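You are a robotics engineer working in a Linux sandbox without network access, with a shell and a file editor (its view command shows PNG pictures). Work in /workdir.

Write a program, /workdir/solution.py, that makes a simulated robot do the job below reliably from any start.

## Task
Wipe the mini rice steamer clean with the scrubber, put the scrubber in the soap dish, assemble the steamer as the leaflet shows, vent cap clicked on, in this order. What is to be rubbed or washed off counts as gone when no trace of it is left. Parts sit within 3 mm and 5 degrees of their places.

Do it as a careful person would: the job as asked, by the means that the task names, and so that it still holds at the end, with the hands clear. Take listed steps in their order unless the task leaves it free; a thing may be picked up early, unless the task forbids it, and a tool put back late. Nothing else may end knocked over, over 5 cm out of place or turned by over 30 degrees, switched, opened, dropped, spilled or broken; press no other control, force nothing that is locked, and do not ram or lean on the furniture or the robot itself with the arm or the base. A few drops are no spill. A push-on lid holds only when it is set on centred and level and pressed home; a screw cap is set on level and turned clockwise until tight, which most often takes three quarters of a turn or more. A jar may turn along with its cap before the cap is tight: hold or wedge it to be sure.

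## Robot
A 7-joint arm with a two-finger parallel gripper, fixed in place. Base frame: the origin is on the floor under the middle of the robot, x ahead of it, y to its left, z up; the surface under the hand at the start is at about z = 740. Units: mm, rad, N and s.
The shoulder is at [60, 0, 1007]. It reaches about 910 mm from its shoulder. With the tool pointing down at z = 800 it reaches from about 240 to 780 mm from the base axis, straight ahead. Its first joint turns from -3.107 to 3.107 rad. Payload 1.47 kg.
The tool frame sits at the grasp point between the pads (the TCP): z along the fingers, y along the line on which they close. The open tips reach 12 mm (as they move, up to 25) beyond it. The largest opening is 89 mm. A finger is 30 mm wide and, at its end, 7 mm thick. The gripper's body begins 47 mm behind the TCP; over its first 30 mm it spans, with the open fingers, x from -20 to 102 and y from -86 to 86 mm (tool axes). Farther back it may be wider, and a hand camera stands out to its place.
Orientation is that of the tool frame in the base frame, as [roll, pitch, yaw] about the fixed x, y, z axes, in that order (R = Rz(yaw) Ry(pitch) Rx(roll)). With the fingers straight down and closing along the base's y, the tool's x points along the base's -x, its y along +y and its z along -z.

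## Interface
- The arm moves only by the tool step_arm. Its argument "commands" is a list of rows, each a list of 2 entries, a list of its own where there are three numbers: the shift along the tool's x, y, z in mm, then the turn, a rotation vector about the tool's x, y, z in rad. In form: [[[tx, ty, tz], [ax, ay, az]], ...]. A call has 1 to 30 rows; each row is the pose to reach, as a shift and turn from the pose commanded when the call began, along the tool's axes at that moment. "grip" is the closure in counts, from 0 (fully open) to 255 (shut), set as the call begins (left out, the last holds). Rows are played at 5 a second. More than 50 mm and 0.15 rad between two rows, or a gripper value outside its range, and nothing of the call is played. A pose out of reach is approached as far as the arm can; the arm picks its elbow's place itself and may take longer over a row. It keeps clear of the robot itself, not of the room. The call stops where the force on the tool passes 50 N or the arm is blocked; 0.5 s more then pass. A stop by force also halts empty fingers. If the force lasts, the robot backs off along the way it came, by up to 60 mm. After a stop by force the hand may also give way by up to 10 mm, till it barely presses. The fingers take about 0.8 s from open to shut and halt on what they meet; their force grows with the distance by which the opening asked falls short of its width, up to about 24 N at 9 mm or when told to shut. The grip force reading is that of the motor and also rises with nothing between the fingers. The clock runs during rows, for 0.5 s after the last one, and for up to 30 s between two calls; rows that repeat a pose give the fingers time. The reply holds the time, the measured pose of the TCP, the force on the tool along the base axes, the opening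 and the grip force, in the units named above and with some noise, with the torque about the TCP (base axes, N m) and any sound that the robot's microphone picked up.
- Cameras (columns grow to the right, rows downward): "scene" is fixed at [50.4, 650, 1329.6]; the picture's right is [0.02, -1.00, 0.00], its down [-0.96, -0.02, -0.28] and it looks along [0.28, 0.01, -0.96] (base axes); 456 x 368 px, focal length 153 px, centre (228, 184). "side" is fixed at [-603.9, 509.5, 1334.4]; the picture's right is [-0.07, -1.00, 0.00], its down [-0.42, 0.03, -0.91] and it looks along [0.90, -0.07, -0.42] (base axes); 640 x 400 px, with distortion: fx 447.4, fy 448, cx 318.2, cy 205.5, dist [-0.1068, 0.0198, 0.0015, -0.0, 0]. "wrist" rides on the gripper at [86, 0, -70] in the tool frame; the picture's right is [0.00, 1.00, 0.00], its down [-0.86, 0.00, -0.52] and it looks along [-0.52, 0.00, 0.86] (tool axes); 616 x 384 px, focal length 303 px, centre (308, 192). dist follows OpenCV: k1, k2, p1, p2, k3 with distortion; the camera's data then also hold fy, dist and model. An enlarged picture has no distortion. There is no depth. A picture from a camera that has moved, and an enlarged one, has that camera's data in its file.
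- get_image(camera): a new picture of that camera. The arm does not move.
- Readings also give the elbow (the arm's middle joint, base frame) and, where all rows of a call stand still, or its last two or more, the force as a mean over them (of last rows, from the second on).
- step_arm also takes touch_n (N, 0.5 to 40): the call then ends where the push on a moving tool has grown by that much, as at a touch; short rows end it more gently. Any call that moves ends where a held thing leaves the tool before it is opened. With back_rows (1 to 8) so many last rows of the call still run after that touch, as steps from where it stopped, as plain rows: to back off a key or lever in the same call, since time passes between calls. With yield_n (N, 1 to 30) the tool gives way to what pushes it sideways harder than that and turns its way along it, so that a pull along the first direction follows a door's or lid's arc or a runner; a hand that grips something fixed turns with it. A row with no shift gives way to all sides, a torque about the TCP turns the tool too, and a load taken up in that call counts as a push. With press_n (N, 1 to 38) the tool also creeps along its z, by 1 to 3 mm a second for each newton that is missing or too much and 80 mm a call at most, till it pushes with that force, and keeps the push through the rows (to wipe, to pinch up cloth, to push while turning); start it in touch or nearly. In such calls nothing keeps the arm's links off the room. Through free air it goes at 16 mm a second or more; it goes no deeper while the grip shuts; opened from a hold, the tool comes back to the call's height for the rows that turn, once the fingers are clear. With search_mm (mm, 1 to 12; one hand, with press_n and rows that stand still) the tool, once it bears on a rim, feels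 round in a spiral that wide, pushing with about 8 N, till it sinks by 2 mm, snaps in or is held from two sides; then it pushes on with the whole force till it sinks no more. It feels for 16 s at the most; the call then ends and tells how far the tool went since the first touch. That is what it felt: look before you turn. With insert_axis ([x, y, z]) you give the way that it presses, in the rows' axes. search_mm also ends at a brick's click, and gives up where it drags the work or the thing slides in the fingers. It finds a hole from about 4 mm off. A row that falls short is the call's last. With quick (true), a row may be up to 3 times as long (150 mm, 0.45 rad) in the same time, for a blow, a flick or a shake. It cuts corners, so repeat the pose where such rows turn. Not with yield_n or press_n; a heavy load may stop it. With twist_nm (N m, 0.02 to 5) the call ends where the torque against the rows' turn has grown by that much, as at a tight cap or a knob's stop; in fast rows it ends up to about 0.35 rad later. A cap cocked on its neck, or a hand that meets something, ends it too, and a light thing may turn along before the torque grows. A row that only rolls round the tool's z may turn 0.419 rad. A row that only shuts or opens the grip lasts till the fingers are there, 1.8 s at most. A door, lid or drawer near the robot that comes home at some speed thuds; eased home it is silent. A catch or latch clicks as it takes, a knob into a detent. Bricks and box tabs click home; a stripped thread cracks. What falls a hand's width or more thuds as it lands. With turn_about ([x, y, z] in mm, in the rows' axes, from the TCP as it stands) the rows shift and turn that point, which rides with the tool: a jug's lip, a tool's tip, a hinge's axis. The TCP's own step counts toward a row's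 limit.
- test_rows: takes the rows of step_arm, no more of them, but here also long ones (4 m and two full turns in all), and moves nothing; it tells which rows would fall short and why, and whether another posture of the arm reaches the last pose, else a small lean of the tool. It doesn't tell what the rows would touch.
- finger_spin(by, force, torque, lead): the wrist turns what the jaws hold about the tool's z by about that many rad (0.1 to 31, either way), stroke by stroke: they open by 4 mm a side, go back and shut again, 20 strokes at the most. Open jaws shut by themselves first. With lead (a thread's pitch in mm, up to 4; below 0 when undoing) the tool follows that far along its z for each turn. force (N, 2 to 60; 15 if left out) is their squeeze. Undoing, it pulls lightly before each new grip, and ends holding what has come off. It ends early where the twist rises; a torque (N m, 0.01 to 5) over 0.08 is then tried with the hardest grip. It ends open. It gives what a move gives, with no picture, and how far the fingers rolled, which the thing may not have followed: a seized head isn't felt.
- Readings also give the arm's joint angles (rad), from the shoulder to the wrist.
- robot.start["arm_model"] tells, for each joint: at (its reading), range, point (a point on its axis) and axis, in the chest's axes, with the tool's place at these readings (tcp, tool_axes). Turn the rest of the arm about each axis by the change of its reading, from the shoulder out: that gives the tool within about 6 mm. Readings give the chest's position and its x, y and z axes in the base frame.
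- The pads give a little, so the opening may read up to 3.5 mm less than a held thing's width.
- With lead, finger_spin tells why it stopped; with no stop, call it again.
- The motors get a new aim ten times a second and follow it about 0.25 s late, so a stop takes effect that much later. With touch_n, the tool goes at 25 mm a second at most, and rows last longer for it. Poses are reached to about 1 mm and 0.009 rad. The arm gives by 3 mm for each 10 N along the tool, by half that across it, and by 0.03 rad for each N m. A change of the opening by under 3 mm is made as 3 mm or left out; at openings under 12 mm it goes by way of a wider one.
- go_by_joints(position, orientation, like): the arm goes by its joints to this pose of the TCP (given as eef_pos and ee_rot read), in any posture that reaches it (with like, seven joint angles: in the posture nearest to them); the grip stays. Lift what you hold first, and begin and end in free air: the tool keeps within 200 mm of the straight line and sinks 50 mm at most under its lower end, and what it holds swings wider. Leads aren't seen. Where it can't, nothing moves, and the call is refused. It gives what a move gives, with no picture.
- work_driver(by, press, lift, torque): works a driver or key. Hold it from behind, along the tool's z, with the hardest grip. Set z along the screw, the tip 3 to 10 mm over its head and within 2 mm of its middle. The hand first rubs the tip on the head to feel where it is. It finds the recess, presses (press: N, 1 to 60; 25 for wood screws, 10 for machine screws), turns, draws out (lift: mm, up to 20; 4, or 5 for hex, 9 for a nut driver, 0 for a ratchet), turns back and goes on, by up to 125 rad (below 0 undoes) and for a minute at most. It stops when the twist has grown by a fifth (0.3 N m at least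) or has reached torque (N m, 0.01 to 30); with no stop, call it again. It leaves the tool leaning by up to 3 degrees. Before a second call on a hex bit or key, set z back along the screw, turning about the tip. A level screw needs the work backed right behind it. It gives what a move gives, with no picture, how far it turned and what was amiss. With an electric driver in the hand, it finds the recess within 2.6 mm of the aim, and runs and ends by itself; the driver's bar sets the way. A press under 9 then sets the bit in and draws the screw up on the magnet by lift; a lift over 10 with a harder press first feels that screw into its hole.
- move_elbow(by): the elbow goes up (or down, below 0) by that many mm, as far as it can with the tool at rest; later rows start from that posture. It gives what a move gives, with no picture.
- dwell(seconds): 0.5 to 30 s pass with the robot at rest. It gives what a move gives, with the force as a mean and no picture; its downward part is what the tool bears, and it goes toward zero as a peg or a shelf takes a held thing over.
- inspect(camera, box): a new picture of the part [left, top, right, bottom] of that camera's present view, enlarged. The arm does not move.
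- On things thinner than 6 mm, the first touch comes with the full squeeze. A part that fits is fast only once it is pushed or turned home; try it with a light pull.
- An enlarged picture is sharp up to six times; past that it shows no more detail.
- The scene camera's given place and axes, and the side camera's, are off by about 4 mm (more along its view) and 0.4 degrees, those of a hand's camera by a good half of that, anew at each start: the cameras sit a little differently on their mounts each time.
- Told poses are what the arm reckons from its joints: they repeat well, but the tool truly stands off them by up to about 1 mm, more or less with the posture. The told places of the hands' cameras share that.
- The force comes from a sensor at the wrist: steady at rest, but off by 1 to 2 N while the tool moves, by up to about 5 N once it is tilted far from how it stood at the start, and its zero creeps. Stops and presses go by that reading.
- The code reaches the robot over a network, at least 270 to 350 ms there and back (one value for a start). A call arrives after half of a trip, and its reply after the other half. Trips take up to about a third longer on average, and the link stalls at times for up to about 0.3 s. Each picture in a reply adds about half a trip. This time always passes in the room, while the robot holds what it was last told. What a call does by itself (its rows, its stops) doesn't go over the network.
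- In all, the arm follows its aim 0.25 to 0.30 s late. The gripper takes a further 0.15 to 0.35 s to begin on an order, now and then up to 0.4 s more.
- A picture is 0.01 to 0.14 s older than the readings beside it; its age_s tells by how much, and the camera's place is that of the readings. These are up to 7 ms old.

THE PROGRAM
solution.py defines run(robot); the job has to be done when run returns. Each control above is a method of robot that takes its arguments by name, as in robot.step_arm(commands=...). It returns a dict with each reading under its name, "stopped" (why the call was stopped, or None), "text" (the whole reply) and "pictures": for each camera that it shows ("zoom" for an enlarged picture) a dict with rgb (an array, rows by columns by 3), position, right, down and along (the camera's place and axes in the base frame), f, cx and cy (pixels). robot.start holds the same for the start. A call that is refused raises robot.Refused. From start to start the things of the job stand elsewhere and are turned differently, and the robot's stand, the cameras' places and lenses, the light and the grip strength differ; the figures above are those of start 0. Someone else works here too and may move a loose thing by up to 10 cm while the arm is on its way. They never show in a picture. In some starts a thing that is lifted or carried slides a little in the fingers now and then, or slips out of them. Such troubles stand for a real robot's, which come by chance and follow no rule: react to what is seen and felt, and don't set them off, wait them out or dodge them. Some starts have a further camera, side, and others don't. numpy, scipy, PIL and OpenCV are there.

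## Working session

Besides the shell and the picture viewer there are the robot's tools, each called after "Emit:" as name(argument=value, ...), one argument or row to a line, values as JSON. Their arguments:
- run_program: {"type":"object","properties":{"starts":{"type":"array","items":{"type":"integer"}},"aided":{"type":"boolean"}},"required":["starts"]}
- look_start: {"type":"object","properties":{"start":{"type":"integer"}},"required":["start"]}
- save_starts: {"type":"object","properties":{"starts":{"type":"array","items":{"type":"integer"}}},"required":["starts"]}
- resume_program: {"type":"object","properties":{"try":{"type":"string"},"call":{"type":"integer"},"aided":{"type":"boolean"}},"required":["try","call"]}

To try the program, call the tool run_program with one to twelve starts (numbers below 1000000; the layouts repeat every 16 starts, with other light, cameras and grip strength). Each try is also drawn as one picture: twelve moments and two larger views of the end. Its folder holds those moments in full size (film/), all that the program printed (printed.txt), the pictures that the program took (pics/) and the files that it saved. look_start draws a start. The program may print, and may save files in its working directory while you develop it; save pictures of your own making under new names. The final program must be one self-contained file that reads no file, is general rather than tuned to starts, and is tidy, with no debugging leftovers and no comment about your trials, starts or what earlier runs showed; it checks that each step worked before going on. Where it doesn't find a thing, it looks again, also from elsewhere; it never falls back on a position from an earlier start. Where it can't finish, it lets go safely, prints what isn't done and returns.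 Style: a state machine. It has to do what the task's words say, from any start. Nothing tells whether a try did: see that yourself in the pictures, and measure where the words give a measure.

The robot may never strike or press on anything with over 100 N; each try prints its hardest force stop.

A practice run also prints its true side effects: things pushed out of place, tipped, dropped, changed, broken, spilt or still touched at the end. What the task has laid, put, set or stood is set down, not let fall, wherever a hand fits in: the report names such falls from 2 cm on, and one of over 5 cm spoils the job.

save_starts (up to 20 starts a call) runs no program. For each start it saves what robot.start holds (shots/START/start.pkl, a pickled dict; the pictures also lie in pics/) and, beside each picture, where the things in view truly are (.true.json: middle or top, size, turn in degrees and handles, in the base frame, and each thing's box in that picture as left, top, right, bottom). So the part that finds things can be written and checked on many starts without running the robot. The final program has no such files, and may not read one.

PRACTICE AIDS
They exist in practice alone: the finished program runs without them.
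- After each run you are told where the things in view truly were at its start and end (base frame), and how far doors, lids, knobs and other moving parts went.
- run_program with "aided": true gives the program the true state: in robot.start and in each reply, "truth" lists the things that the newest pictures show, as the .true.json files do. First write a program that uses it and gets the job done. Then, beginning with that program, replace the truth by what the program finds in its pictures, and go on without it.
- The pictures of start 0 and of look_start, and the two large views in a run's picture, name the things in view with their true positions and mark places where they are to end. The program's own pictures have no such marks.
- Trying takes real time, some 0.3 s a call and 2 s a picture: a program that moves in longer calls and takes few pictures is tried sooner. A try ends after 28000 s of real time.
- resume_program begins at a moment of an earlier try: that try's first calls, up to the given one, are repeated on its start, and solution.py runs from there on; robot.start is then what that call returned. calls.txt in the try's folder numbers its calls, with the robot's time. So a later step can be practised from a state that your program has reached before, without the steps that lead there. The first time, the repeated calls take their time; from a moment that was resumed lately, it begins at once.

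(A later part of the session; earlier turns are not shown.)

```bash
cd /workdir && cat src/10_geometry.py src/20_shapes.py
```

```text
"""Wipes the mini rice steamer, puts the scrubber in the soap dish and assembles the steamer.

Every thing is found by fitting its shape to pictures from the wrist's camera. Each part is
measured again before it is taken, while it is held and after it is let go, and it is lowered
by touch. The steps are the states of Job, at the end of this file.
"""

import collections
import contextlib
import dataclasses
import enum
import functools
import itertools
import re

import cv2
import numpy as np
from scipy.ndimage import median_filter
from scipy.spatial import ConvexHull
from scipy.spatial.transform import Rotation

# ---------------------------------------------------------------------------------------
# Geometry. Lengths are in mm, angles in rad, and a pose is a 4 x 4 matrix.
# ---------------------------------------------------------------------------------------

PI = np.pi
UP = np.array([0.0, 0.0, 1.0])


def wrap(angle):
    return (angle + PI) % (2 * PI) - PI


def unit(v):
    return v / np.maximum(np.linalg.norm(v, axis=-1, keepdims=True), 1e-9)


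def heading(v):
    return np.arctan2(v[1], v[0])


def level(angle):
    """The level unit vector with that heading."""
    return np.array([np.cos(angle), np.sin(angle), 0.0])


def pose(position=(0, 0, 0), turn=(0, 0, 0)):
    T = np.eye(4)
    T[:3, :3] = Rotation.from_rotvec(turn).as_matrix()
    T[:3, 3] = position
    return T


def upright(position, yaw=0.0):
    return pose(position, UP * yaw)


def inverse(T):
    out = np.eye(4)
    out[:3, :3] = T[:3, :3].T
    out[:3, 3] = -T[:3, :3].T @ T[:3, 3]
    return out


def apply(T, points):
    return np.asarray(points, float) @ T[:3, :3].T + T[:3, 3]


def turn_of(T):
    return Rotation.from_matrix(T[:3, :3]).as_rotvec()


def shifted(T, by):
    return pose(by) @ T


def raised(T, by):
    return shifted(T, UP * by)


def backed(tool, by):
    """The tool's pose raised within the plane of its pads."""
    way = UP - tool[:3, 1] * tool[2, 1]
    return shifted(tool, way * by / way[2])


def yaw_of(T):
    return heading(T[:3, 0])


def tilt_of(T):
    return np.arccos(np.clip(T[2, 2], -1, 1))


def swing(a, b):
    """The shortest turn that takes the unit vector a to b."""
    axis = np.cross(a, b)
    return unit(axis) * np.arctan2(np.linalg.norm(axis), a @ b)


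def tipping(T):
    """The turn by which a pose is tipped off the nearest one with an axis upright."""
    axis = T[:3, np.abs(T[2, :3]).argmax()]
    return swing(UP, axis * np.sign(axis[2]))


def tool_pose(position, yaw, lean=(0, 0, 0)):
    """Fingers down and the camera's side toward yaw, then turned by the level vector lean."""
    return pose(position, lean) @ pose(turn=UP * yaw) @ pose(turn=(PI, 0, 0))


def lean_and_yaw(tool):
    lean = swing(-UP, tool[:3, 2])
    return lean, yaw_of(pose(turn=-lean) @ tool)


def lean_toward(direction, angle):
    """The lean that points the fingers toward that heading by that angle."""
    return np.cross(level(direction), UP) * angle


def distance(a, b):
    return np.linalg.norm(a[:3, 3] - b[:3, 3])


def angle_between(a, b):
    return np.linalg.norm(turn_of(inverse(a) @ b))


def line(start, end, step):
    """Poses that lead straight from one pose to another, step mm apart at most."""
    shift, turn = end[:3, 3] - start[:3, 3], turn_of(inverse(start) @ end)
    count = int(max(np.linalg.norm(shift) / step, np.linalg.norm(turn) / 0.09)) + 1
    shares = np.arange(1, count + 1) / count
    return [shifted(start, shift * share) @ pose(turn=turn * share) for share in shares]


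# ---------------------------------------------------------------------------------------
# The shapes of the things. Each has its origin in the middle of its foot, z up.
# ---------------------------------------------------------------------------------------

def circle(radius, z, at=(0, 0)):
    angles = np.linspace(0, 2 * PI, 72 if radius > 30 else 36, endpoint=False)
    return np.c_[at[0] + radius * np.cos(angles), at[1] + radius * np.sin(angles),
                 np.full(len(angles), z)]


def lathe(*profile, at=(0, 0)):
    """The points of a round body, from its (radius, z) pairs."""
    return np.vstack([circle(radius, z, at) for radius, z in profile])


def rectangle(x0, x1, y0, y1, z):
    return np.array([[x0, y0, z], [x1, y0, z], [x1, y1, z], [x0, y1, z]], float)


def block(x0, x1, y0, y1, z0, z1):
    return np.vstack([rectangle(x0, x1, y0, y1, z0), rectangle(x0, x1, y0, y1, z1)])


def rounded(half_x, half_y, radius, z):
    points = circle(radius, z)
    quadrant = np.sign(np.roll(points, -1, 0) + points)[:, :2]
    points[:, :2] += quadrant * [half_x - radius, half_y - radius]
    return points


def slab(half_outline, thickness):
    """A flat upright piece, from the (y, z) pairs of half of its outline."""
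    return np.array([[x * thickness / 2, side * y, z] for y, z in half_outline
                     for side in (1, -1) for x in (1, -1)])


def ball(centre, radius):
    rings = [(radius * np.cos(a), radius * np.sin(a)) for a in np.radians(range(-75, 90, 30))]
    return lathe(*rings)[::3] + centre


class Solid:
    """A convex body. If opaque it hides what lies behind it; if outlined its outline shows."""

    def __init__(self, *points, outlined=True, opaque=True):
        points = np.vstack(points)
        hull = ConvexHull(points)
        self.points, self.faces = points[hull.vertices], points[hull.simplices]
        self.planes = np.unique(hull.equations.round(4), axis=0)
        self.outlined, self.opaque = outlined, opaque

    def hides(self, points, eye, margin):
        """Which points cannot be seen from eye, with the body grown by margin."""
        if not self.opaque:
            return np.zeros(len(points), bool)
        a = points @ self.planes[:, :3].T + self.planes[:, 3] - margin
        b = self.planes[:, :3] @ eye + self.planes[:, 3] - margin
        t = a / np.where(np.abs(a - b) < 1e-9, 1e-9, a - b)
        enter = np.where(a > b, t, 0).max(axis=1)
        leave = np.where(a < b, t, 1).min(axis=1)
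        return np.maximum(enter, 0) < np.minimum(leave, 1)

    def distances(self, points):
        return (points @ self.planes[:, :3].T + self.planes[:, 3]).max(axis=1)

    def skin(self):
        """Points all over the surface, some 6 mm apart."""
        a, b, c = self.faces.transpose(1, 0, 2)
        areas = np.linalg.norm(np.cross(b - a, c - a), axis=1) / 2
        chance = np.random.default_rng(0)
        chosen = chance.choice(len(areas), int(areas.sum() / 36), p=areas / areas.sum())
        weights = chance.dirichlet(np.ones(3), len(chosen))
        return np.vstack([self.points, np.einsum('nk,nkx->nx', weights, self.faces[chosen])])


def bulk(*points):
    """A body whose outline is too soft or too faint to go by."""
    return Solid(*points, outlined=False)


def wall(inner, outer, z0, z1):
    """A ring wall, in convex pieces."""
    rings = [circle(radius, z)[::6] for radius in (inner / np.cos(PI / 12), outer) for z in (z0, z1)]
    return [bulk(*[ring[[i - 1, i]] for ring in rings]) for i in range(12)]


class Rim:
    """A sharp closed edge. With a window, it shows only through that other loop; with near,
    only on the side toward the camera. bright is 1 or -1 where its inner side is the brighter
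    or the darker one."""

    def __init__(self, points, bright=0, window=None, near=False):
        self.points, self.bright, self.window, self.near = points, bright, window, near


class Shape:
    """spots: for each colour, points that show it. symmetry: how often the shape repeats in a
    turn (0: round). shade: what a change of brightness counts at its edges, beside one of hue.
    hollow: the radius of the opening in its top. lies: whether it rests on its side."""

    def __init__(self, name, solids, rims=(), spots=None, symmetry=0, shade=0.5, hollow=0, lies=False):
        self.name, self.solids, self.rims, self.hollow = name, solids, rims, hollow
        self.spots = {colour: np.array(points, float) for colour, points in (spots or {}).items()}
        self.symmetry, self.shade = symmetry, shade
        self.points = np.vstack([solid.points for solid in solids])
        self.radius = np.hypot(self.points[:, 0], self.points[:, 1]).max()
        self.height = self.points[:, 2].max()
        self.size = max(self.radius, self.height / 2)
        self.middle = UP * self.height / 2
        rest = pose(turn=(0, lies * PI / 2, 0)) @ pose(-self.middle)
        self.rest = raised(rest, -apply(rest, self.points)[:, 2].min())

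    def skin(self):
        points = np.vstack([solid.skin() for solid in self.solids if solid.opaque])
        return points[np.hypot(points[:, 0], points[:, 1]) >= self.hollow]


DECK_Z, PLATE_Z = 120.5, 45.2
WELL_RADIUS, PLATE_RADIUS = 69.5, 55.8

# The steamer's x points to the pocket for the drip cup, its y to the fork for the lid's tab.
STEAMER = Shape(
    'steamer',
    [bulk(lathe((80, 6), (91, 30), (91, DECK_Z - 1))),
     bulk(block(89, 124.3, -29.8, 29.8, 55.5, 78.7)),
     bulk(block(-30, 30, -99, -85, 25, 85)),
     Solid(block(-118.5, -94, -19.5, 19.5, 53.3, 55.5)),
     Solid(block(-102.3, -98.9, -10.8, 10.8, 55.5, 87.9), rectangle(-101.5, -100.5, -6.2, 6.2, 96.1)),
     bulk(block(-18.5, -13, 93.3, 106, 112, 138)), bulk(block(13, 18.5, 93.3, 106, 112, 138))],
    [Rim(circle(WELL_RADIUS, DECK_Z), -1), Rim(circle(91.7, 126.1)),
     Rim(rectangle(-18.5, -15.9, 93.3, 106, 143.2), 1), Rim(rectangle(15.9, 18.5, 93.3, 106, 143.2), 1),
     Rim(rectangle(94.1, 121.7, -27, 27, 78.7), -1), Rim(rectangle(85, 124.3, -29.8, 29.8, 78.7), 1)],
    {'cream': circle(79, DECK_Z)[::6], 'dark': circle(64, DECK_Z)[::6]},
    symmetry=1, shade=0.8, hollow=WELL_RADIUS)

SCRUBBER = Shape(
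    'scrubber',
    [Solid(lathe((8, 86.5), (11.8, 91.9), (11.8, 124.6), (8.1, 129.3))),
     Solid(lathe((8, 26), (8, 87.5))),
     Solid(lathe((22.7, 0), (22.9, 13), (22.9, 18.7), (8, 30)))],
    spots={'green': [(0, 0, z) for z in (35, 65, 100, 115, 128)]}, shade=0.25)

DISH = Shape(
    'soap dish', [Solid(rounded(52.5, 32.1, 16.5, 0), rounded(55, 35.1, 16.5, 12.4))],
    spots={'yellow': [(x, y, 6) for x in (-40, 0, 40) for y in (-20, 20)]}, symmetry=2, shade=0.2)

POT = Shape(
    'pot', [bulk(lathe((58, 0), (67, 9), (67, 84))), Solid(lathe((73.6, 84.1), (73.6, 86.4)))],
    [Rim(circle(64.8, 86.4), -1)],
    {'dark': lathe((69, 86.4), (50, 86.4), (25, 86.4))[::9]}, shade=0.8, hollow=64.8)

BASKET = Shape(
    'basket', [Solid(lathe((72.8, 31.9), (72.8, 34.4))), bulk(lathe((50, 0), (62, 32)))],
    [Rim(circle(60.4, 34.4), -1), Rim(circle(7.9, 34.4), 1)],
    {'white': np.vstack([circle(66.5, 34.4)[::6], [(0, 0, 34.4)]])}, shade=0.8, hollow=60.4)

RING = Shape(
    'sealing ring',
    [Solid(lathe((83.7, 0), (85.4, 1.7), (85.4, 14.4), (83.7, 16.1)), opaque=False),
     *wall(77, 84.5, 1, 15)],
    [Rim(circle(76.2, 14), window=circle(76.3, 1.8)), Rim(circle(76.2, 1.8), window=circle(76.3, 14))],
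    {'orange': circle(80.8, 14)[::6]}, shade=0.2)

# The lid's y points to its tab.
SOCKET, HANDLE_Y = (0, 41.9), -16.4
LID = Shape(
    'lid',
    [Solid(lathe((92, 5.2), (91.7, 15.5), (89, 20.2), (82, 24), (70, 27), (40, 30.5), (5, 31.5))),
     Solid(block(-11.6, 11.6, 88, 105.2, 5.8, 12.8)),
     Solid(*[ball((side * x, HANDLE_Y, z), 6.8) for x, z in ((24, 56.5), (31, 49), (34.5, 32))
             for side in (1, -1)]),
     bulk(lathe((14.3, 28), (14.3, 40.3), at=SOCKET))],
    [Rim(circle(11.5, 40.6, SOCKET), -1), Rim(circle(14.3, 40.6, SOCKET), 1)],
    {'cream': lathe((80, 24), (58, 28))[::6]}, symmetry=1, shade=0.7)

VALVE = Shape(
    'valve', [Solid(lathe((7.8, 0), (9.22, 1.4), (9.22, 19.3), (7.9, 20.6)))],
    spots={'red': [(0, 0, 10), (3, 0, 18), (-3, 0, 18)]}, shade=0.2)

CAP = Shape(
    'vent cap', [Solid(lathe((18.9, 0), (18.9, 26.6)))], [Rim(circle(18.9, 26.6))],
    {'grey': circle(15, 26.6)[::6]})

CUP = Shape(
    'drip cup', [Solid(rounded(11.3, 25.1, 4.4, 1), rounded(10, 23, 4.4, 0), rounded(12.9, 25.8, 4.4, 47.8))],
    [Rim(rounded(11.2, 24.1, 2.7, 47.8), -1, near=True), Rim(rounded(12.8, 25.7, 4.4, 47.8), 1, near=True)],
    {'teal': [(0, y, z) for y in (-16, 0, 16) for z in (15, 32)]}, symmetry=2, shade=0.3)

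# The holder's x points to its channel, which takes the steamer's rail.
HOLDER = Shape(
    'paddle holder',
    [Solid(block(-11.7, 3.15, -29.8, 29.8, 0.2, 54.9)),
     bulk(block(3.15, 11.1, 12.2, 14.9, 0.2, 54.9)), Solid(block(8.3, 11.1, 5.5, 14.9, 0.2, 54.9)),
     bulk(block(3.15, 11.1, -14.9, -12.2, 0.2, 54.9)), Solid(block(8.3, 11.1, -14.9, -5.5, 0.2, 54.9))],
    [Rim(rectangle(-8.7, 0.4, -27, 27, 54.9), -1),
     Rim(rectangle(-11.7, 3.15, -29.8, 29.8, 54.9), 1, near=True),
     Rim(rectangle(8.3, 11.1, 5.5, 14.9, 54.9), 1, near=True),
     Rim(rectangle(8.3, 11.1, -14.9, -5.5, 54.9), 1, near=True)],
    {'slate': [(-4, y, z) for y in (-20, 0, 20) for z in (30, 52)]}, symmetry=1, shade=0.7)

# The paddle stands on the tip of its blade, as it does in the holder.
PADDLE = Shape(
    'paddle',
    [Solid(slab([(13.7, 0.5), (17.6, 2.3), (21.3, 5.8), (24.7, 10), (24.7, 57.6), (8, 74.6)], 4.9)),
     Solid(slab([(8, 71.9), (9.7, 151.6), (8.2, 156.6), (4.7, 159.6)], 9.5),
           slab([(6.2, 71.9), (7.9, 149.8), (6.4, 154.8), (2.9, 157.8)], 13.2))],
    spots={'white': [(0, 0, 15), (0, 14, 35), (0, -14, 35)] + [(0, 0, z) for z in (55, 90, 120, 148)]},
    symmetry=2, lies=True)


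def fingertip(gap):
    """How far the fingers reach beyond the TCP at an opening."""
    return 25 - 13 * (max(gap - 15, 0) / 74) ** 2.3


@functools.cache
def hand(gap, whole=True):
    """The gripper in the tool's frame, or its fingers alone."""
    tip, y = fingertip(gap), gap / 2
    knuckle_y, knuckle_z = 53 + 0.39 * gap, -35 - 0.38 * gap
    solids = []
    for side in ([1, 1, 1], [1, -1, 1]):
        solids += [
            bulk(block(-15, 15, y, y + 6.5, tip - 42, tip) * side),
            bulk(rectangle(-15, 15, y + 1, y + 12.5, tip - 10) * side,
                 rectangle(-15, 15, y + 1, y + 14, tip - 30) * side),
            bulk(rectangle(-15, 15, y + 1, y + 14, tip - 30) * side,
                 block(-15, 15, y + 2, y + 22, tip - 50, tip - 38) * side),
            bulk(rectangle(-9, 9, y + 2, y + 22, tip - 38) * side, rectangle(-9, 9, 20, 50, -75) * side,
                 block(-9, 9, knuckle_y - 5, knuckle_y, knuckle_z - 8, knuckle_z + 5) * side)]
    if whole:
        solids += [bulk(rectangle(-24, 24, -51, 51, -47), block(-45, 45, -60, 60, -260, -160)),
                   bulk(block(-54, -25, -18, 18, -122, -80)),
                   bulk(block(72, 108, -14, 14, -100, -60), rectangle(30, 40, -5, 5, -130))]
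    return Shape('hand', solids)
```

```bash
cd /workdir && cat src/30_vision.py
```

```text
# ---------------------------------------------------------------------------------------
# Seeing: a shape's edges are projected into a picture and drawn onto the edges there.
# ---------------------------------------------------------------------------------------

# log(red / green), log(blue / green), the spread round them, the least and most brightness
COLOURS = {
    'green': (-0.65, -0.52, 0.35, 30, 999), 'yellow': (0.16, -0.90, 0.35, 70, 999),
    'orange': (0.64, -0.45, 0.38, 60, 999), 'red': (0.95, -0.04, 0.42, 45, 999),
    'teal': (-0.40, 0.18, 0.17, 45, 200), 'cream': (0.04, -0.15, 0.09, 115, 999),
    'white': (0.00, -0.06, 0.08, 110, 999), 'grey': (-0.04, 0.01, 0.12, 55, 190),
    'slate': (-0.04, 0.02, 0.16, 15, 190), 'dark': (0.00, -0.03, 0.20, 0, 105),
    'blue': (-0.38, 0.46, 0.22, 35, 999), 'wood': (0.15, -0.32, 0.13, 45, 999)}


def hues(rgb):
    log = np.log(rgb + 5)
    return np.stack([log[..., 0] - log[..., 1], log[..., 2] - log[..., 1]], axis=-1)


def likeness(rgb, colour):
    """From 0 to 1: how well each pixel matches the named colour."""
    red, blue, spread, dimmest, brightest = COLOURS[colour]
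    away = np.linalg.norm(hues(rgb) - np.float32([red, blue]), axis=-1) / spread
    value = rgb.max(axis=-1)
    return np.clip(2.2 - 1.7 * away, 0, 1) * (value >= dimmest) * (value <= brightest)


def white_balance(rgb):
    """Gains for red, green and blue that give the table its usual colour."""
    rgb = cv2.blur(rgb.astype(np.float32), (5, 5))
    seen, wood = hues(rgb)[rgb.max(axis=-1) > 50], np.array(COLOURS['wood'][:2])
    found = wood
    for within in (0.22, 0.12, 0.08):
        near = np.linalg.norm(seen - found, axis=1) < within
        if near.mean() > 0.05:
            found = np.median(seen[near], axis=0)
    red, blue = np.exp(wood - found)
    return np.float32([red, 1, blue])


class View:
    """A picture, its camera's pose, and the (shape, pose) pairs known to be in the way."""

    def __init__(self, picture, camera, gains=1.0, screens=()):
        self.rgb = cv2.GaussianBlur(picture['rgb'].astype(np.float32), (0, 0), 0.8) * gains
        self.camera, self.screens = camera, list(screens)
        self.focal = picture['f']
        self.centre = np.array([picture['cx'], picture['cy']]) - 0.5

    def project(self, points):
        local = apply(inverse(self.camera), points)
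        depth = np.maximum(local[..., 2], 1.0)
        return local[..., :2] / depth[..., None] * self.focal + self.centre, depth

    def on_plane(self, pixels, z):
        rays = np.c_[(np.atleast_2d(pixels) - self.centre) / self.focal,
                     np.ones(len(np.atleast_2d(pixels)))] @ self.camera[:3, :3].T
        eye = self.camera[:3, 3]
        return eye + rays * ((z - eye[2]) / np.minimum(rays[:, 2:], -1e-3))

    def shows(self, points, margin=1.5):
        pixels, depth = self.project(points)
        seen = (depth > 25) & (pixels > 3).all(1) & (pixels < np.array(self.rgb.shape[1::-1]) - 4).all(1)
        for shape, where in self.screens:
            local = inverse(where)
            for solid in shape.solids:
                seen &= ~solid.hides(apply(local, points), apply(local, self.camera[:3, 3]), margin)
        return seen

    def sample(self, pixels, image=None):
        pixels = pixels.astype(np.float32)
        return cv2.remap(self.rgb if image is None else image, pixels[..., 0], pixels[..., 1],
                         cv2.INTER_LINEAR, borderMode=cv2.BORDER_REPLICATE)


def channels(rgb, shade):
    """Brightness, red against green and blue against both."""
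    return rgb @ np.array([[shade / 3, 0.7, -0.35], [shade / 3, -0.7, -0.35],
                           [shade / 3, 0, 0.7]], np.float32)


def along_loop(loop, spacing):
    """Evenly spaced points on a closed line, and its direction at each."""
    steps = np.roll(loop, -1, 0) - loop
    lengths = np.linalg.norm(steps, axis=1)
    ends = np.cumsum(lengths)
    count = max(16, int(ends[-1] / spacing))
    at = (np.arange(count) + 0.5) * ends[-1] / count
    i = np.searchsorted(ends, at)
    directions = unit(steps[i])
    return loop[i] + directions * (at - ends[i] + lengths[i])[:, None], directions


def inside(polygon, pixels):
    polygon = polygon.astype(np.float32)
    return np.array([cv2.pointPolygonTest(polygon, (float(u), float(v)), False) >= 0
                     for u, v in pixels])


def edges(shape, where, view, spacing=None):
    """The shape's edge points that the view should show, their directions and their signs."""
    spacing = spacing or shape.size / 18
    eye = apply(inverse(where), view.camera[:3, 3])
    parts = []
    for solid in shape.solids:
        pixels, depth = view.project(apply(where, solid.points))
        if solid.outlined and depth.min() > 5:
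            order = cv2.convexHull(pixels.astype(np.float32), returnPoints=False)[:, 0]
            parts.append((*along_loop(solid.points[order], spacing), Rim(None)))
    parts += [(*along_loop(rim.points, spacing), rim) for rim in shape.rims]
    found = [np.zeros((0, 7))]
    for points, directions, rim in parts:
        if rim.window is None:
            seen = np.ones(len(points), bool)
            for solid in shape.solids:
                seen &= ~solid.hides(points, eye, -0.35)
        else:
            seen = inside(view.project(apply(where, rim.window))[0],
                          view.project(apply(where, points))[0])
        if rim.near:
            seen &= (np.cross(directions, UP) * unit(eye - points)).sum(axis=1) > 0.05
        found.append(np.c_[points, directions, np.full(len(points), rim.bright)][seen])
    found = np.vstack(found)
    found = found[view.shows(apply(where, found[:, :3]))]
    return found[:, :3], found[:, 3:6], found[:, 6]


def normals_in(view, where, points, directions):
    """The pixels of edge points, their depths, and the normals that point out of a rim."""
    pixels, depth = view.project(apply(where, points))
    tangents = unit(view.project(apply(where, points + 0.1 * directions))[0] - pixels)
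    return pixels, depth, tangents[:, ::-1] * [-1, 1]


def match(shape, where, view, reach):
    """Finds the picture's edge within reach of each of the shape's edge points.
    Gives the points, the pixels found, the normals, and which were found at all."""
    points, directions, bright = edges(shape, where, view)
    if len(points) < 8:
        return np.zeros((0, 3)), np.zeros((0, 2)), np.zeros((0, 2)), np.zeros(0, bool)
    pixels, depth, normals = normals_in(view, where, points, directions)
    span = max(2.5, reach * view.focal / np.median(depth))
    offsets = np.arange(-np.ceil(span) - 1.5, np.ceil(span) + 1.6, 0.5)
    across = pixels[:, None] + normals[:, None] * offsets[:, None]
    aside = normals[:, None, ::-1] * [1, -1]
    profile = channels(sum(view.sample(across + k * aside) for k in (-1.5, 0, 1.5)) / 3, shape.shade)
    slope = (profile[:, 4:] - profile[:, :-4]) / 2
    strength = np.linalg.norm(slope, axis=2) * (slope[..., 0] * bright[:, None] <= 0)
    before, here, after = strength[:, :-2], strength[:, 1:-1], strength[:, 2:]
    offsets = offsets[3:-3]
    worth = np.sqrt(here) * ((here > before) & (here >= after) & (here > 2.0)) \
        * np.exp(-0.7 * (offsets / span) ** 2)
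    pick = (np.arange(len(points)), worth.argmax(axis=1))
    a, b, c = before[pick], here[pick], after[pick]
    offset = offsets[pick[1]] + 0.25 * (a - c) / np.minimum(a - 2 * b + c, -1e-6)
    found = worth[pick] > 0
    return points, pixels + normals * np.where(found, offset, 0)[:, None], normals, found


class Fit:
    """A pose with the share of the edge points that agree with it, and their number."""

    def __init__(self, where, share, count):
        self.pose, self.share, self.count = where, share, count

    def good(self, share=0.6, count=25):
        return self.share >= share and self.count >= count


def misses(view, where, points, targets, normals):
    """How far each point lies from its edge, in mm at the point."""
    pixels, depth = view.project(apply(where, points))
    return ((pixels - targets) * normals).sum(1) * depth / view.focal


def all_misses(views, where, matches):
    return np.concatenate([misses(view, where, points[found], targets[found], normals[found])
                           for view, (points, targets, normals, found) in zip(views, matches)])


def adjust(residuals, spread, start, scale, worth=60):
    """Robust least squares for parameters that are expected within spread of zero.
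    The residuals count as that many independent ones at most."""
    x, free = start.copy(), np.flatnonzero(spread)
    for _ in range(4):
        r = residuals(x)
        J = np.stack([(residuals(x + 1e-3 * spread * (np.arange(len(x)) == i)) - r) / 1e-3
                      for i in free], axis=1)
        weights = min(1, worth / max(len(r), 1)) / (scale ** 2 * (1 + (r / scale) ** 2) ** 2)
        x[free] -= spread[free] * np.linalg.solve(
            (J.T * weights) @ J + np.eye(len(free)), (J.T * weights) @ r + x[free] / spread[free])
    return x


def fit(shape, guess, views, spread, reach, pivot=None):
    """Refines a pose. spread: how far it may shift along and turn about the pivot's axes."""
    pivot = upright(apply(guess, shape.middle)) if pivot is None else pivot
    rest, spread = inverse(pivot) @ guess, np.array(spread, float)

    def placed(x):
        return pivot @ pose(x[:3], x[3:]) @ rest

    x = np.zeros(6)
    for within in [r for r in (reach, reach, reach / 2, reach / 4) if r > 1.2] + [1.2, 0.8]:
        matches = [match(shape, placed(x), view, within) for view in views]
        x = adjust(lambda y: all_misses(views, placed(y), matches), spread, x, max(0.35, within / 2.5))
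    count = sum(len(m[0]) for m in matches)
    grain = max(np.linalg.norm(view.camera[:3, 3] - placed(x)[:3, 3]) / view.focal for view in views)
    agreeing = (np.abs(all_misses(views, placed(x), matches)) < 0.4 + 0.7 * grain).sum()
    return Fit(placed(x), agreeing / max(count, 1), count)


def turned(shape, where, turn):
    """The pose turned about the shape's middle."""
    middle = apply(where, shape.middle)
    return pose(middle, turn) @ shifted(where, -middle)


def scan(shape, guesses, view, reach, plane=((1, 0, 0), (0, 1, 0))):
    """Shifts each guess to the best place within reach in a plane; the best of them first."""
    pixel = view.project(apply(guesses[0], shape.middle))[1] / view.focal
    step = max(reach / 8, pixel, 1.0)
    image = cv2.GaussianBlur(channels(view.rgb, shape.shade), (0, 0), 0.6 * step / pixel)
    slopes = [cv2.Sobel(image, cv2.CV_32F, *axis) * (step / pixel / 8) for axis in ((1, 0), (0, 1))]
    grid = np.arange(-(reach // step), reach // step + 1) * step
    shifts = np.stack(np.meshgrid(grid, grid), axis=-1).reshape(-1, 2) @ np.array(plane, float)
    ranked = []
    for where in guesses:
        points, directions, _ = edges(shape, where, view, min(shape.size / 9, 5))
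        if len(points) < 8:
            ranked.append((-np.inf, where))
            continue
        normals = normals_in(view, where, points, directions)[2].astype(np.float32)
        pixels = view.project(apply(where, points) + shifts[:, None])[0]
        du, dv = (view.sample(pixels, s) for s in slopes)
        nu, nv = normals[:, :1], normals[:, 1:]
        across = np.linalg.norm(du * nu + dv * nv, axis=2)
        along = np.linalg.norm(du * nv - dv * nu, axis=2)
        scores = (np.tanh(np.maximum(across - along, 0) / 10) - 0.25).sum(axis=1)
        ranked.append((scores.max(), shifted(where, shifts[scores.argmax()])))
    return [where for _, where in sorted(ranked, key=lambda pair: -pair[0])]


def colour_share(shape, where, view):
    """How well the shape's spots show their colours."""
    share = 1.0
    for colour, spots in shape.spots.items():
        spots = apply(where, spots)
        spots = spots[view.shows(spots, 0)]
        share *= likeness(view.sample(view.project(spots)[0][None]), colour).mean() if len(spots) else 0
    return share


def candidates(shape, view, z):
    """Places at height z where the colours are those of the shape, with bare ground round it."""
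    height, width = view.rgb.shape[:2]
    corners = view.on_plane([(0, 0), (width, 0), (0, height), (width, height)], z)
    low = np.maximum(corners.min(axis=0), view.camera[:3, 3] - 600)
    high = np.minimum(corners.max(axis=0), view.camera[:3, 3] + 600)
    grid = np.stack(np.meshgrid(np.arange(low[0], high[0], 4), np.arange(low[1], high[1], 4), [z]),
                    axis=-1).reshape(-1, 3)
    images = {colour: likeness(view.rgb, colour).astype(np.float32)
              for colour in (*shape.spots, 'wood', 'blue')}
    ground = np.maximum(images['wood'], images['blue'])

    def shown(image, places, offsets):
        pixels = view.project(places[:, None] + offsets)[0]
        within = ((pixels > 0) & (pixels < [width, height])).all(axis=2)
        return within * np.vstack([view.sample(pixels[i:i + 30000], image)
                                   for i in range(0, len(pixels), 30000)])

    points = apply(shape.rest, shape.points)
    sides = circle(1, 0)[::3]
    outline = points[(points @ sides.T).argmax(axis=0)] * [1, 1, 0] + 7 * sides
    found = [np.zeros((0, 5))]
    for yaw in np.arange(24) * PI / 12 if shape.symmetry and shape.radius < 85 else [0]:
        turn, places, scores = upright((0, 0, 0), yaw), grid, np.ones(len(grid))
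        for colour, spots in shape.spots.items():
            if len(places):
                scores = scores * shown(images[colour], places, apply(turn @ shape.rest, spots)).mean(axis=1)
                places, scores = places[scores > 0.45], scores[scores > 0.45]
        if len(places):
            bare = np.maximum(*[shown(ground, places, apply(turn, outline) + UP * level_z)
                                for level_z in (0, points[:, 2].max())])
            found.append(np.c_[scores ** 2 * bare.mean(axis=1), places, np.full(len(places), yaw)])
    found, best = np.vstack(found), []
    while len(best) < 3 and len(found) and found[:, 0].max() > 0.15:
        _, *place, yaw = found[found[:, 0].argmax()]
        best.append(upright(place, yaw) @ shape.rest)
        found = found[np.linalg.norm(found[:, 1:4] - place, axis=1) > max(shape.size, 25)]
    return best


def share_in_view(shape, where, view):
    return view.shows(apply(where, shape.skin[::5]), 0).mean()


def best_fit(shape, starts, view, spread, pivot=None):
    """The best of the fits from several first guesses."""
    fits = [fit(shape, where, [view], spread, 3, pivot) for where in starts]
    if not any(found.good(0.85) for found in fits):
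        fits += [fit(shape, found.pose, [view], spread, 7, pivot) for found in fits]
    return max(fits, key=lambda found: (found.share - 0.3) * found.count ** 0.5)


def fit_resting(shape, guess, view, reach):
    """Fits a shape that rests as the guess does, within reach of it but turned any way."""
    spread = (8, 8, 2.5, 0, 0, 0)
    if not shape.symmetry:
        return best_fit(shape, scan(shape, [guess], view, reach), view, spread)
    count = 36 if shape.size < 60 else 90
    if shape.radius > 85:  # round but for small marks, so its middle can be found first
        guess = best_fit(shape, scan(shape, [guess], view, reach), view, spread).pose
        reach, count = 0, 120
    starts = []
    guesses = [turned(shape, guess, UP * 2 * PI * k / count) for k in range(count)]
    for where in scan(shape, guesses, view, reach):
        if len(starts) < 3 and all(angle_between(where, other) > 0.5 for other in starts):
            starts.append(where)
    return best_fit(shape, starts, view, spread[:5] + (0.15,))


def fit_tipped(shape, guess, view, z, reach):
    """Fits a shape that has its lowest point at about height z and may be propped up on one side."""
    flat = turned(shape, guess, -tipping(guess))
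    guesses = [flat] + [turned(shape, flat, level(way) * tilt)
                        for tilt in (0.06, 0.13, 0.2, 0.28) for way in np.arange(12) * PI / 6]
    guesses = [raised(where, z - apply(where, shape.points)[:, 2].min()) for where in guesses]
    spread = (5, 5, 3, 0.04, 0.04, 0.1 * bool(shape.symmetry))
    return best_fit(shape, scan(shape, guesses, view, reach)[:4], view, spread)


def detect(shape, view, z, tipped=False):
    """The fits of a shape that rests at about height z, anywhere in the view."""
    fits = [fit_resting(shape, guess, view, 10) for guess in candidates(shape, view, z)]
    if tipped and not any(found.good(0.7) for found in fits):
        fits = [fit_tipped(shape, found.pose, view, z, 16) for found in fits]
    return [found for found in fits if found.good(0.7) and colour_share(shape, found.pose, view) > 0.6
            and share_in_view(shape, found.pose, view) > 0.85]
```

```bash
cd /workdir && cat src/40_arm.py src/50_plan.py
```

```text
# ---------------------------------------------------------------------------------------
# The arm
# ---------------------------------------------------------------------------------------

class Chain:
    """The arm's joints, to tell which poses it reaches and in what posture."""

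    def __init__(self, start):
        model = start['arm_model']
        chest = np.eye(4)
        chest[:3, :3], chest[:3, 3] = np.transpose(start['chest axes']), start['chest position']
        self.at = np.array(model['at'])
        self.low, self.high = np.transpose(model['range'])
        self.low[3], self.low[5] = 0.55, -0.3  # never stretched out, the wrist never bent back
        self.points = apply(chest, model['point'])
        self.axes = unit(np.array(model['axis']) @ chest[:3, :3].T)
        self.tool = chest @ pose(model['tcp'],
                                 Rotation.from_matrix(np.transpose(model['tool_axes'])).as_rotvec())
        self.shoulder = self.points[0]

    def azimuth(self, point):
        return heading(point - self.shoulder)

    def radius(self, point):
        return np.hypot(*(point - self.shoulder)[:2])

    def links(self, joints):
        """The tool's pose, and a point on each joint's axis and its direction."""
        turns = Rotation.from_rotvec(self.axes * (joints - self.at)[:, None]).as_matrix()
        T, points, axes = np.eye(4), np.zeros((7, 3)), np.zeros((7, 3))
        for i in range(7):
            points[i], axes[i] = apply(T, self.points[i]), T[:3, :3] @ self.axes[i]
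            T[:3, 3] += T[:3, :3] @ (self.points[i] - turns[i] @ self.points[i])
            T[:3, :3] = T[:3, :3] @ turns[i]
        return T @ self.tool, points, axes

    def forearm(self, joints):
        """The centres and radii of balls that hold the forearm, however it is turned."""
        _, points, axes = self.links(joints)
        return zip(points[5] - np.outer([0, 70, 150, 240], axes[4]), (100, 100, 75, 65))

    def solve(self, tool, joints, fixed):
        """Joint angles for a pose, from a first guess of which one joint stays as it is."""
        joints, free = np.array(joints, float), np.arange(7) != fixed
        scale = np.array([1, 1, 1, 250, 250, 250])
        for _ in range(40):
            T, points, axes = self.links(joints)
            miss = np.r_[tool[:3, 3] - T[:3, 3], turn_of(tool @ inverse(T))] * scale
            if np.abs(miss).max() < 0.3:
                return np.r_[joints[:6], wrap(joints[6])]
            J = np.vstack([np.cross(axes, T[:3, 3] - points).T, axes.T])[:, free] * scale[:, None]
            step = J.T @ np.linalg.solve(J @ J.T + 10 * np.eye(6), miss)
            joints[free] += step * min(1, 0.4 / np.abs(step).max())
        return None

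    def posture(self, tool, margin=0.0):
        """Joint angles for a pose, the elbow as upright as the wrist's range allows, or None."""
        azimuth = self.azimuth(tool[:3, 3])
        joints = self.solve(tool, [azimuth, 0.1, 0, 1.7, 0, 1.35, azimuth - lean_and_yaw(tool)[1]], 2)
        limit = self.high[6] - 0.12
        if joints is not None and abs(joints[6]) > limit:
            joints = self.solve(tool, np.r_[joints[:6], np.sign(joints[6]) * limit], 6)
        if joints is None or np.minimum(joints - self.low, self.high - joints).min() < margin:
            return None
        return joints

    def drawn_in(self, tool, margin, most):
        """The pose moved toward the robot till it is in reach, by most mm at most."""
        inward = -level(self.azimuth(tool[:3, 3]))
        for by in np.arange(0, min(most, self.radius(tool[:3, 3]) - 300), 4):
            if self.posture(shifted(tool, inward * by), margin) is not None:
                return shifted(tool, inward * by)
        return tool


class Trouble(Exception):
    """A step did not go as it should have."""


class Arm:
    OPEN = 88.9

    def __init__(self, robot):
        self.robot, self.chain, self.sounds = robot, Chain(robot.start), []
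        self.note(robot.start)

    def note(self, reply):
        """Keeps the readings, and tells whether the call ran to its end."""
        self.tool = pose(reply['eef_pos'], Rotation.from_euler('xyz', reply['ee_rot']).as_rotvec())
        self.joints, self.force = np.array(reply['joint angles']), np.array(reply['force'])
        self.gap, self.rested, self.stopped = reply['finger_gap'], False, reply.get('stopped')
        self.sounds += re.findall(r'heard: *(.*)', reply.get('text', ''))
        return not self.stopped

    def has_clicked(self):
        return bool(re.search('snap|click', ' '.join(self.sounds)))

    def has_collided(self):
        return bool(re.search('limit|blocked', self.stopped or ''))

    def rest(self):
        if not self.rested:
            self.note(self.robot.dwell(seconds=0.5))
            self.rested = True

    def is_at(self, target):
        return distance(self.tool, target) < 8 and angle_between(self.tool, target) < 0.04

    def play(self, poses, **options):
        """Goes through the poses, a row each. False if it was stopped or fell short."""
        for first in range(0, len(poses), 30):
            batch = poses[first:first + 30]
            local = [inverse(self.tool) @ T for T in batch]
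            rows = [[T[:3, 3].tolist(), turn_of(T).tolist()] for T in local]
            if not (self.note(self.robot.step_arm(commands=rows, **options)) and self.is_at(batch[-1])):
                return False
        return True

    def slide(self, target, step, **options):
        """Goes along a straight line, by step mm in each row."""
        return self.play(line(self.tool, target, step), **options)

    def follow(self, poses):
        """A move through free air. One that begins under load takes a second go."""
        if not self.play(poses) and (self.stopped or not self.slide(poses[-1], 20)):
            raise Trouble(self.stopped or 'the arm fell short')

    def move(self, target, step=30.0):
        self.follow(line(self.tool, target, step))

    def align(self, target):
        """A short move that is corrected till the readings agree with it."""
        for _ in range(2):
            if distance(self.tool, target) < 0.9 and angle_between(self.tool, target) < 0.008:
                return
            self.move(target, 10)
            self.rest()

    def arc(self, target, joints, bend):
        """Poses that lead round the shoulder to the target, bent inward by so many mm.
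        The wrist unwinds on the way."""
        ends = []
        for tool, roll in ((self.tool, self.joints[6]), (target, joints[6])):
            place, (lean, yaw) = tool[:3, 3], lean_and_yaw(tool)
            azimuth = self.chain.azimuth(place)
            ends.append(np.r_[azimuth, self.chain.radius(place), place[2],
                              azimuth - roll - wrap(azimuth - yaw - roll),
                              apply(upright((0, 0, 0), -yaw), lean)])
        change = ends[1] - ends[0]
        length = np.linalg.norm(change[:3] * [max(ends[0][1], ends[1][1]), 1, 1]) + PI * bend
        count = int(max(length / 35, (abs(change[3]) + np.linalg.norm(change[4:])) / 0.09)) + 1
        shares = np.arange(1, count + 1) / count
        rows = ends[0] + np.outer(shares, change)
        rows[:, 1] -= bend * np.sin(PI * shares)
        return [tool_pose(self.chain.shoulder * [1, 1, 0] + level(azimuth) * radius + UP * z,
                          yaw, apply(upright((0, 0, 0), yaw), lean))
                for azimuth, radius, z, yaw, *lean in rows]

    def swing_to(self, target):
        """A long move through free air, which ends in about the planned posture."""
        joints = self.chain.posture(target)
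        if joints is None:
            raise Trouble('a pose is out of reach')
        if abs(self.joints[2] * self.joints[1]) > 0.2:
            self.note(self.robot.move_elbow(by=150))
        for bend in 0, 30, 60, 100, 150, 0:
            poses = self.arc(target, joints, bend)
            if all(self.chain.posture(tool, 0.1) is not None for tool in poses[2:-1:3]):
                break
        if self.play(poses) and np.abs(joints - self.joints)[3:].max() < 0.3:
            return
        if not self.stopped:
            with contextlib.suppress(self.robot.Refused):
                self.note(self.robot.go_by_joints(
                    position=target[:3, 3].tolist(), like=joints.tolist(),
                    orientation=Rotation.from_matrix(target[:3, :3]).as_euler('xyz').tolist()))
        if self.stopped or not self.is_at(target):
            raise Trouble(self.stopped or 'the arm fell short')

    def set_gap(self, gap):
        counts = int(np.clip(round((self.OPEN - gap) / self.OPEN * 255), 0, 255))
        self.play([self.tool] * 4, grip=counts)


def camera_pose(picture):
    T = np.eye(4)
    T[:3] = np.transpose([picture[key] for key in ('right', 'down', 'along', 'position')])
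    return T


class Camera:
    """The camera on the wrist."""

    def __init__(self, robot, arm):
        self.robot, self.arm, self.gains = robot, arm, 1.0
        self.blank = robot.start['pictures']['wrist']
        self.mount = inverse(arm.tool) @ camera_pose(self.blank)

    def view_of(self, picture, screens):
        fingers = (hand(round(self.arm.gap), whole=False), self.arm.tool)
        return View(picture, self.arm.tool @ self.mount, self.gains, [fingers, *screens])

    def wide(self, screens=(), balance=False):
        self.arm.rest()
        picture = self.robot.get_image(camera='wrist')['pictures']['wrist']
        if balance:
            self.gains = white_balance(picture['rgb'])
        return self.view_of(picture, screens)

    def close_up(self, points, margin, screens=()):
        """A picture enlarged to show the points, and margin mm round them."""
        self.arm.rest()
        frame = self.view_of(self.blank, ())
        pixels, depth = frame.project(points)
        size, border = np.array(frame.rgb.shape[1::-1]), (margin * frame.focal / depth)[:, None]
        low = np.clip((pixels - border).min(axis=0), 0, size - 64)
        high = np.clip((pixels + border).max(axis=0), low + 64, size)
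        if ((high - low) / size).max() > 0.85:
            return self.wide(screens)
        box = [int(edge) for edge in (*low, *high)]
        return self.view_of(self.robot.inspect(camera='wrist', box=box)['pictures']['zoom'], screens)

    def aim(self, point, away, yaw, lean):
        """The tool's pose that has the camera look at a point from so far away."""
        tool = tool_pose((0, 0, 0), yaw, lean_toward(yaw, lean))
        camera = tool @ self.mount
        return shifted(tool, point - away * camera[:3, 2] - camera[:3, 3])

    def calibrate(self, shape, guess, views):
        """Finds how the camera truly sits, from several views of one upright thing.
        Gives that thing's fit."""
        cameras = [view.camera for view in views]
        spread = np.array([2.5, 2.5, 5, 0.006, 0.006, 0.006, 8, 8, 8, 0.05])
        alone = [best_fit(shape, scan(shape, [guess], view, 16), view, (8, 8, 6, 0, 0, 0.03))
                 for view in views]
        matches = [match(shape, found.pose, view, 1.2) for found, view in zip(alone, views)]

        def placed(x):
            for view, camera in zip(views, cameras):
                view.camera = camera @ pose(x[:3], x[3:6])
            return shifted(turned(shape, guess, UP * x[9]), x[6:9])

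        x = np.zeros(10)
        for scale in (10, 3, 1, 0.5, 0.35):
            x = adjust(lambda y: all_misses(views, placed(y), matches), spread, x, scale, 400)
            if scale < 3:
                matches = [match(shape, placed(x), view, 2 * scale) for view in views]
        found = fit(shape, placed(x), views, (1, 1, 1, 0, 0, 0.01), 1)
        if found.good(0.8):
            self.mount = self.mount @ pose(x[:3], x[3:6])
        return found


# ---------------------------------------------------------------------------------------
# The parts: where the pads take each one, and where it goes
# ---------------------------------------------------------------------------------------

@dataclasses.dataclass(eq=False)
class Part:
    shape: Shape
    base: Shape          # the thing that takes it
    seat: np.ndarray     # its place in that thing's frame
    entry: float         # from how high over its place it can touch something
    pinch: tuple         # the point that the pads close on, along the part's y
    width: float         # the part's width there
    depth: float         # how far the pads reach below that point
    most_pitch: float = 0.5
    rolls: tuple = (0,)  # leans of the hand about the pads' level line that the part allows
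    moves: tuple = (0,)  # how far along its z the pads may be moved from that point
    spare: float = 12.0  # how much wider than the part the fingers open to let it go
    drop: float = 0.0    # how far over its place the fingers meet something
    play: float = 3.0    # how far from its place it may end
    clicks: bool = False
    sag: float = 0.0     # by how much it may tip when it is held by its rim
    creep: float = 0.0   # how far it shifts along its y as the fingers open
    leans: bool = False  # its place leaves it room to lean along its x

    @property
    def opening(self):
        return self.width + self.spare + 8

    @property
    def hover(self):
        """The height over its place at which it is clear however it hangs."""
        return self.entry + 25 + 100 * self.sag


# The pot is taken with the hand leaning, so that one finger props its wall under the flange.
PARTS = [
    Part(SCRUBBER, DISH, pose((0, 0, 4)), 10, (0, 0, 111), 23.6, 17, most_pitch=0.35, drop=2, play=9),
    Part(POT, STEAMER, pose((0, 0, PLATE_Z)), 81, (0, 68.5, 85.2), 10.5, 16, most_pitch=0, rolls=(0.4,),
         spare=18, drop=9, sag=0.3, creep=0.8),
    Part(BASKET, POT, pose((0, 0, 54.5)), 32, (0, 0, 25), 15.8, 9),
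    Part(RING, STEAMER, pose((0, 0, DECK_Z + 0.5)), 15, (0, 80.2, 12.5), 10.5, 4, most_pitch=0.2,
         drop=5, sag=0.1),
    Part(LID, STEAMER, pose((0, 0, 130.5)), 13, (0, HANDLE_Y, 56.5), 13.6, 12,
         rolls=(0, 0.2, -0.2, 0.38, -0.38), sag=0.1),
    Part(VALVE, LID, pose((*SOCKET, 29.7)), 12, (0, 0, 16.5), 18.4, 8, drop=3),
    Part(CAP, LID, pose((*SOCKET, 30)), 21, (0, 0, 18), 37.8, 9, clicks=True),
    Part(CUP, STEAMER, pose((107.9, 0, 59.2)), 20, (0, 0, 38), 51.6, 9),
    Part(HOLDER, STEAMER, pose((-106.4, 0, 55.5)), 41, (-4.2, 0, 45), 59.6, 10),
    Part(PADDLE, HOLDER, pose((-4.3, 0, 4)), 51, (0, 0, 95), 17.5, 4.5, most_pitch=1.0,
         moves=(0, 48), leans=True)]


def root_of(base):
    """The thing on the table that a part's base is, or sits on."""
    return DISH if base is DISH else STEAMER


def grasp_pose(point, yaw, pitch, roll, depth, gap):
    """The tool's pose with the pads about a point, and their lowest corner depth below it."""
    side, slant = (1 if pitch >= 0 else -1), max(abs(pitch), 1e-6)
    middle = (min(depth / np.tan(slant), 30 * np.cos(slant)) - depth * np.tan(slant)) / 2
    return (tool_pose(point, yaw) @ pose(turn=(roll, 0, 0))
            @ pose((-side * middle, 0, depth), (0, pitch, 0)) @ pose((side * 15, 0, -fingertip(gap))))


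def lean_of(tool):
    return np.arccos(np.clip(-tool[2, 2], -1, 1))


def cheapest(options):
    return min(options, key=lambda option: option[0], default=(np.inf, None))


class World:
    """Where the things are, and which poses of the hand that leaves free."""

    def __init__(self, chain):
        self.chain, self.table_z = chain, 740.0
        self.poses = {}      # of the shapes that have been found and are not in the hand
        self.placed = []     # the parts that are in their places
        self.vacated = {}    # for each shape, the flat place where it has stood
        self.shunned = []    # poses of the tool at which a grasp has failed
        self.area = None     # round the robot and the things; walls may stand beyond it

    def note_area(self):
        points = np.vstack([self.chain.shoulder + circle(150, 0)]
                           + [apply(where, shape.points) for shape, where in self.poses.items()])
        self.area = Solid(points * [1, 1, 0], points * [1, 1, 0] + UP * 3000)

    def others(self, *shapes):
        return [(shape, where) for shape, where in self.poses.items() if shape not in shapes]

    def update(self, shape, where):
        """Notes a new pose; what sits on the thing goes with it."""
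        for part in self.placed:
            if part.base is shape:
                self.update(part.shape, where @ inverse(self.poses[shape]) @ self.poses[part.shape])
        self.poses[shape] = where

    def assembly(self, root):
        """One shape for a thing and the parts that sit on it."""
        solids, rims = list(root.solids), list(root.rims)
        for part in self.placed:
            if root_of(part.base) is root:
                where = inverse(self.poses[root]) @ self.poses[part.shape]
                solids += [Solid(apply(where, solid.points), outlined=solid.outlined, opaque=solid.opaque)
                           for solid in part.shape.solids]
                rims += [Rim(apply(where, rim.points), rim.bright)
                         for rim in part.shape.rims if rim.window is None]
        return Shape(root.name, solids, rims, symmetry=root.symmetry, shade=root.shade)

    def top(self):
        return max([self.table_z + 150] + [apply(where, shape.points)[:, 2].max()
                                           for shape, where in self.poses.items()])

    def clearance(self, mover, at, *ignored):
        """The least distance from a shape at a pose to the other things, up to 30 mm."""
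        least, local = 30.0, inverse(at)
        low, high = mover.points.min(axis=0) - least, mover.points.max(axis=0) + least
        for shape, where in self.others(*ignored):
            points = apply(local @ where, shape.skin)
            points = points[((points > low) & (points < high)).all(axis=1)]
            if len(points):
                least = min(least, *[solid.distances(points).min() for solid in mover.solids])
        return least

    def forearm_room(self, joints):
        """The least distance from the forearm to the table and the things."""
        points = np.vstack([apply(where, shape.skin[::4]) for shape, where in self.poses.items()])
        return min(min(np.linalg.norm(points - centre, axis=1).min(), centre[2] - self.table_z) - radius
                   for centre, radius in self.chain.forearm(joints))

    def cost(self, tool, gap, lift, *ignored):
        """How awkward it is to come down by lift to a pose. Infinite where it can't be done."""
        gripper = hand(round(gap))
        points = apply(tool, gripper.points)
        beyond = self.area.distances(points).max()
        if lean_of(tool) > 1.0 or beyond > 150 or points[:, 2].min() < self.table_z + 0.5:
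            return np.inf
        high = self.chain.posture(raised(tool, lift), 0.04)
        low = high if high is None else self.chain.posture(tool, 0.04)
        if low is None:
            return np.inf
        room = min(self.clearance(gripper, backed(tool, by), *ignored) for by in (0, 20, 45))
        arm_room = self.forearm_room(low)
        if room < 1 or arm_room < 15:
            return np.inf
        return (4 * lean_of(tool) ** 2 + 0.05 * low[6] ** 2
                + 3 * max(0, 1 - room / 15) ** 2 + 3 * max(0, 1 - arm_room / 70) ** 2
                + 2 * sum(distance(tool, T) < 15 and angle_between(tool, T) < 0.3 for T in self.shunned)
                + 5 * max(0, 0.9 - high[3]) + 4 * max(0, 0.3 - low[5]) + max(0, beyond / 50 - 1) ** 2)

    def grasps(self, part, where):
        """The tool's poses that would take the part at that pose, the most upright first."""
        found, tip = [], pose(turn=tipping(where))
        where = inverse(tip) @ where
        turns = np.arange(24) * PI / 12 if part.shape.symmetry == 0 else [0]
        for turn, move in itertools.product(turns, part.moves):
            frame = where @ upright(UP * move, turn)
            point = apply(frame, part.pinch)
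            depth = min(part.depth, point[2] - apply(where, part.shape.points)[:, 2].min() - 1)
            for side in (1, -1) if part.shape.symmetry or part.pinch[1] else (1,):
                yaw = heading(frame[:3, 1]) + side * PI / 2
                found += [(move / 20, tip @ grasp_pose(point, yaw, pitch, side * roll, depth, part.width))
                          for pitch in (0, 0.17, -0.17, 0.33, -0.33, 0.47, 0.7, 0.85, 0.98)
                          for roll in part.rolls if abs(pitch) <= part.most_pitch]
        return sorted(found, key=lambda grasp: grasp[0] + 4 * lean_of(grasp[1]) ** 2)

    def seats(self, part):
        """The poses of the part in its place, in the frame of its base."""
        count = part.shape.symmetry or 24
        return [part.seat @ upright((0, 0, 0), 2 * PI * k / count) for k in range(count)]

    def best_seat(self, part, held):
        """(cost, seat) for a part that has the pose held in the tool's frame."""
        options = []
        for seat in self.seats(part):
            goal = self.poses[part.base] @ seat
            tool = raised(goal, part.drop + 4) @ inverse(held)
            cost = self.cost(tool, part.width + 10, part.entry + 8 - part.drop, part.shape)
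            outward = (goal - self.poses[STEAMER])[:3, 3] * [1, 1, 0]
            if np.linalg.norm(outward) > 80 and outward @ tool[:3, 0] < 0:
                cost += 2  # the camera would be over the lid, and not see the place
            options.append((cost, seat))
        return cheapest(options)

    def best_grasp(self, part, where, then):
        """(cost, tool's pose) to take the part, with the cost of what then is done with it."""
        best, later = (np.inf, None), {}
        for extra, tool in self.grasps(part, where):
            if extra + 4 * lean_of(tool) ** 2 >= best[0]:
                break
            held = inverse(tool) @ where
            key = tuple(held[:3, 2 if part.shape.symmetry == 0 else 0:].round(2).flat)
            cost = extra + later.get(key, 0)
            if cost < best[0]:
                cost += self.cost(tool, part.opening, 100, part.shape)
            if cost < best[0] and key not in later:
                later[key] = then(part, held)[0]
                cost += later[key]
            best = cheapest([best, (cost, tool)])
        return best

    def pauses(self, part):
        """(cost, pose) for free places from which the part could be taken to its own."""
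        shape, options = part.shape, []
        foot = np.linalg.norm(apply(shape.rest, shape.points)[:, :2], axis=1).max()
        for other, point in self.vacated.items():
            for yaw in np.arange(12) * PI / 6 if other.radius > 0.88 * foot else []:
                where = upright(point, yaw) @ shape.rest
                if self.clearance(shape, where, shape) > 15:
                    options.append((self.best_grasp(part, where, self.best_seat)[0], where))
        return sorted(options, key=lambda option: option[0])

    def best_pause(self, part, held, pauses):
        """(cost, pose) of the best of those places for a part that is held in that way."""
        best = (np.inf, None)
        for cost, where in pauses:
            if cost < best[0]:
                cost += self.cost(raised(where, 6) @ inverse(held), part.opening, 60, part.shape)
                best = cheapest([best, (cost, where)])
        return best

    def plan(self, part):
        """The tool's pose to take the part, and the places to set it down for a change of grip
        where its own is hard to reach without one."""
        where = self.poses[part.shape]
        cost, tool = self.best_grasp(part, where, self.best_seat)
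        pauses = [option for option in self.pauses(part) if option[0] < cost - 2] if cost > 8 else []
        if pauses:
            _, other = self.best_grasp(part, where, functools.partial(self.best_pause, pauses=pauses))
            if other is not None:
                return other, pauses
        return tool, []
```

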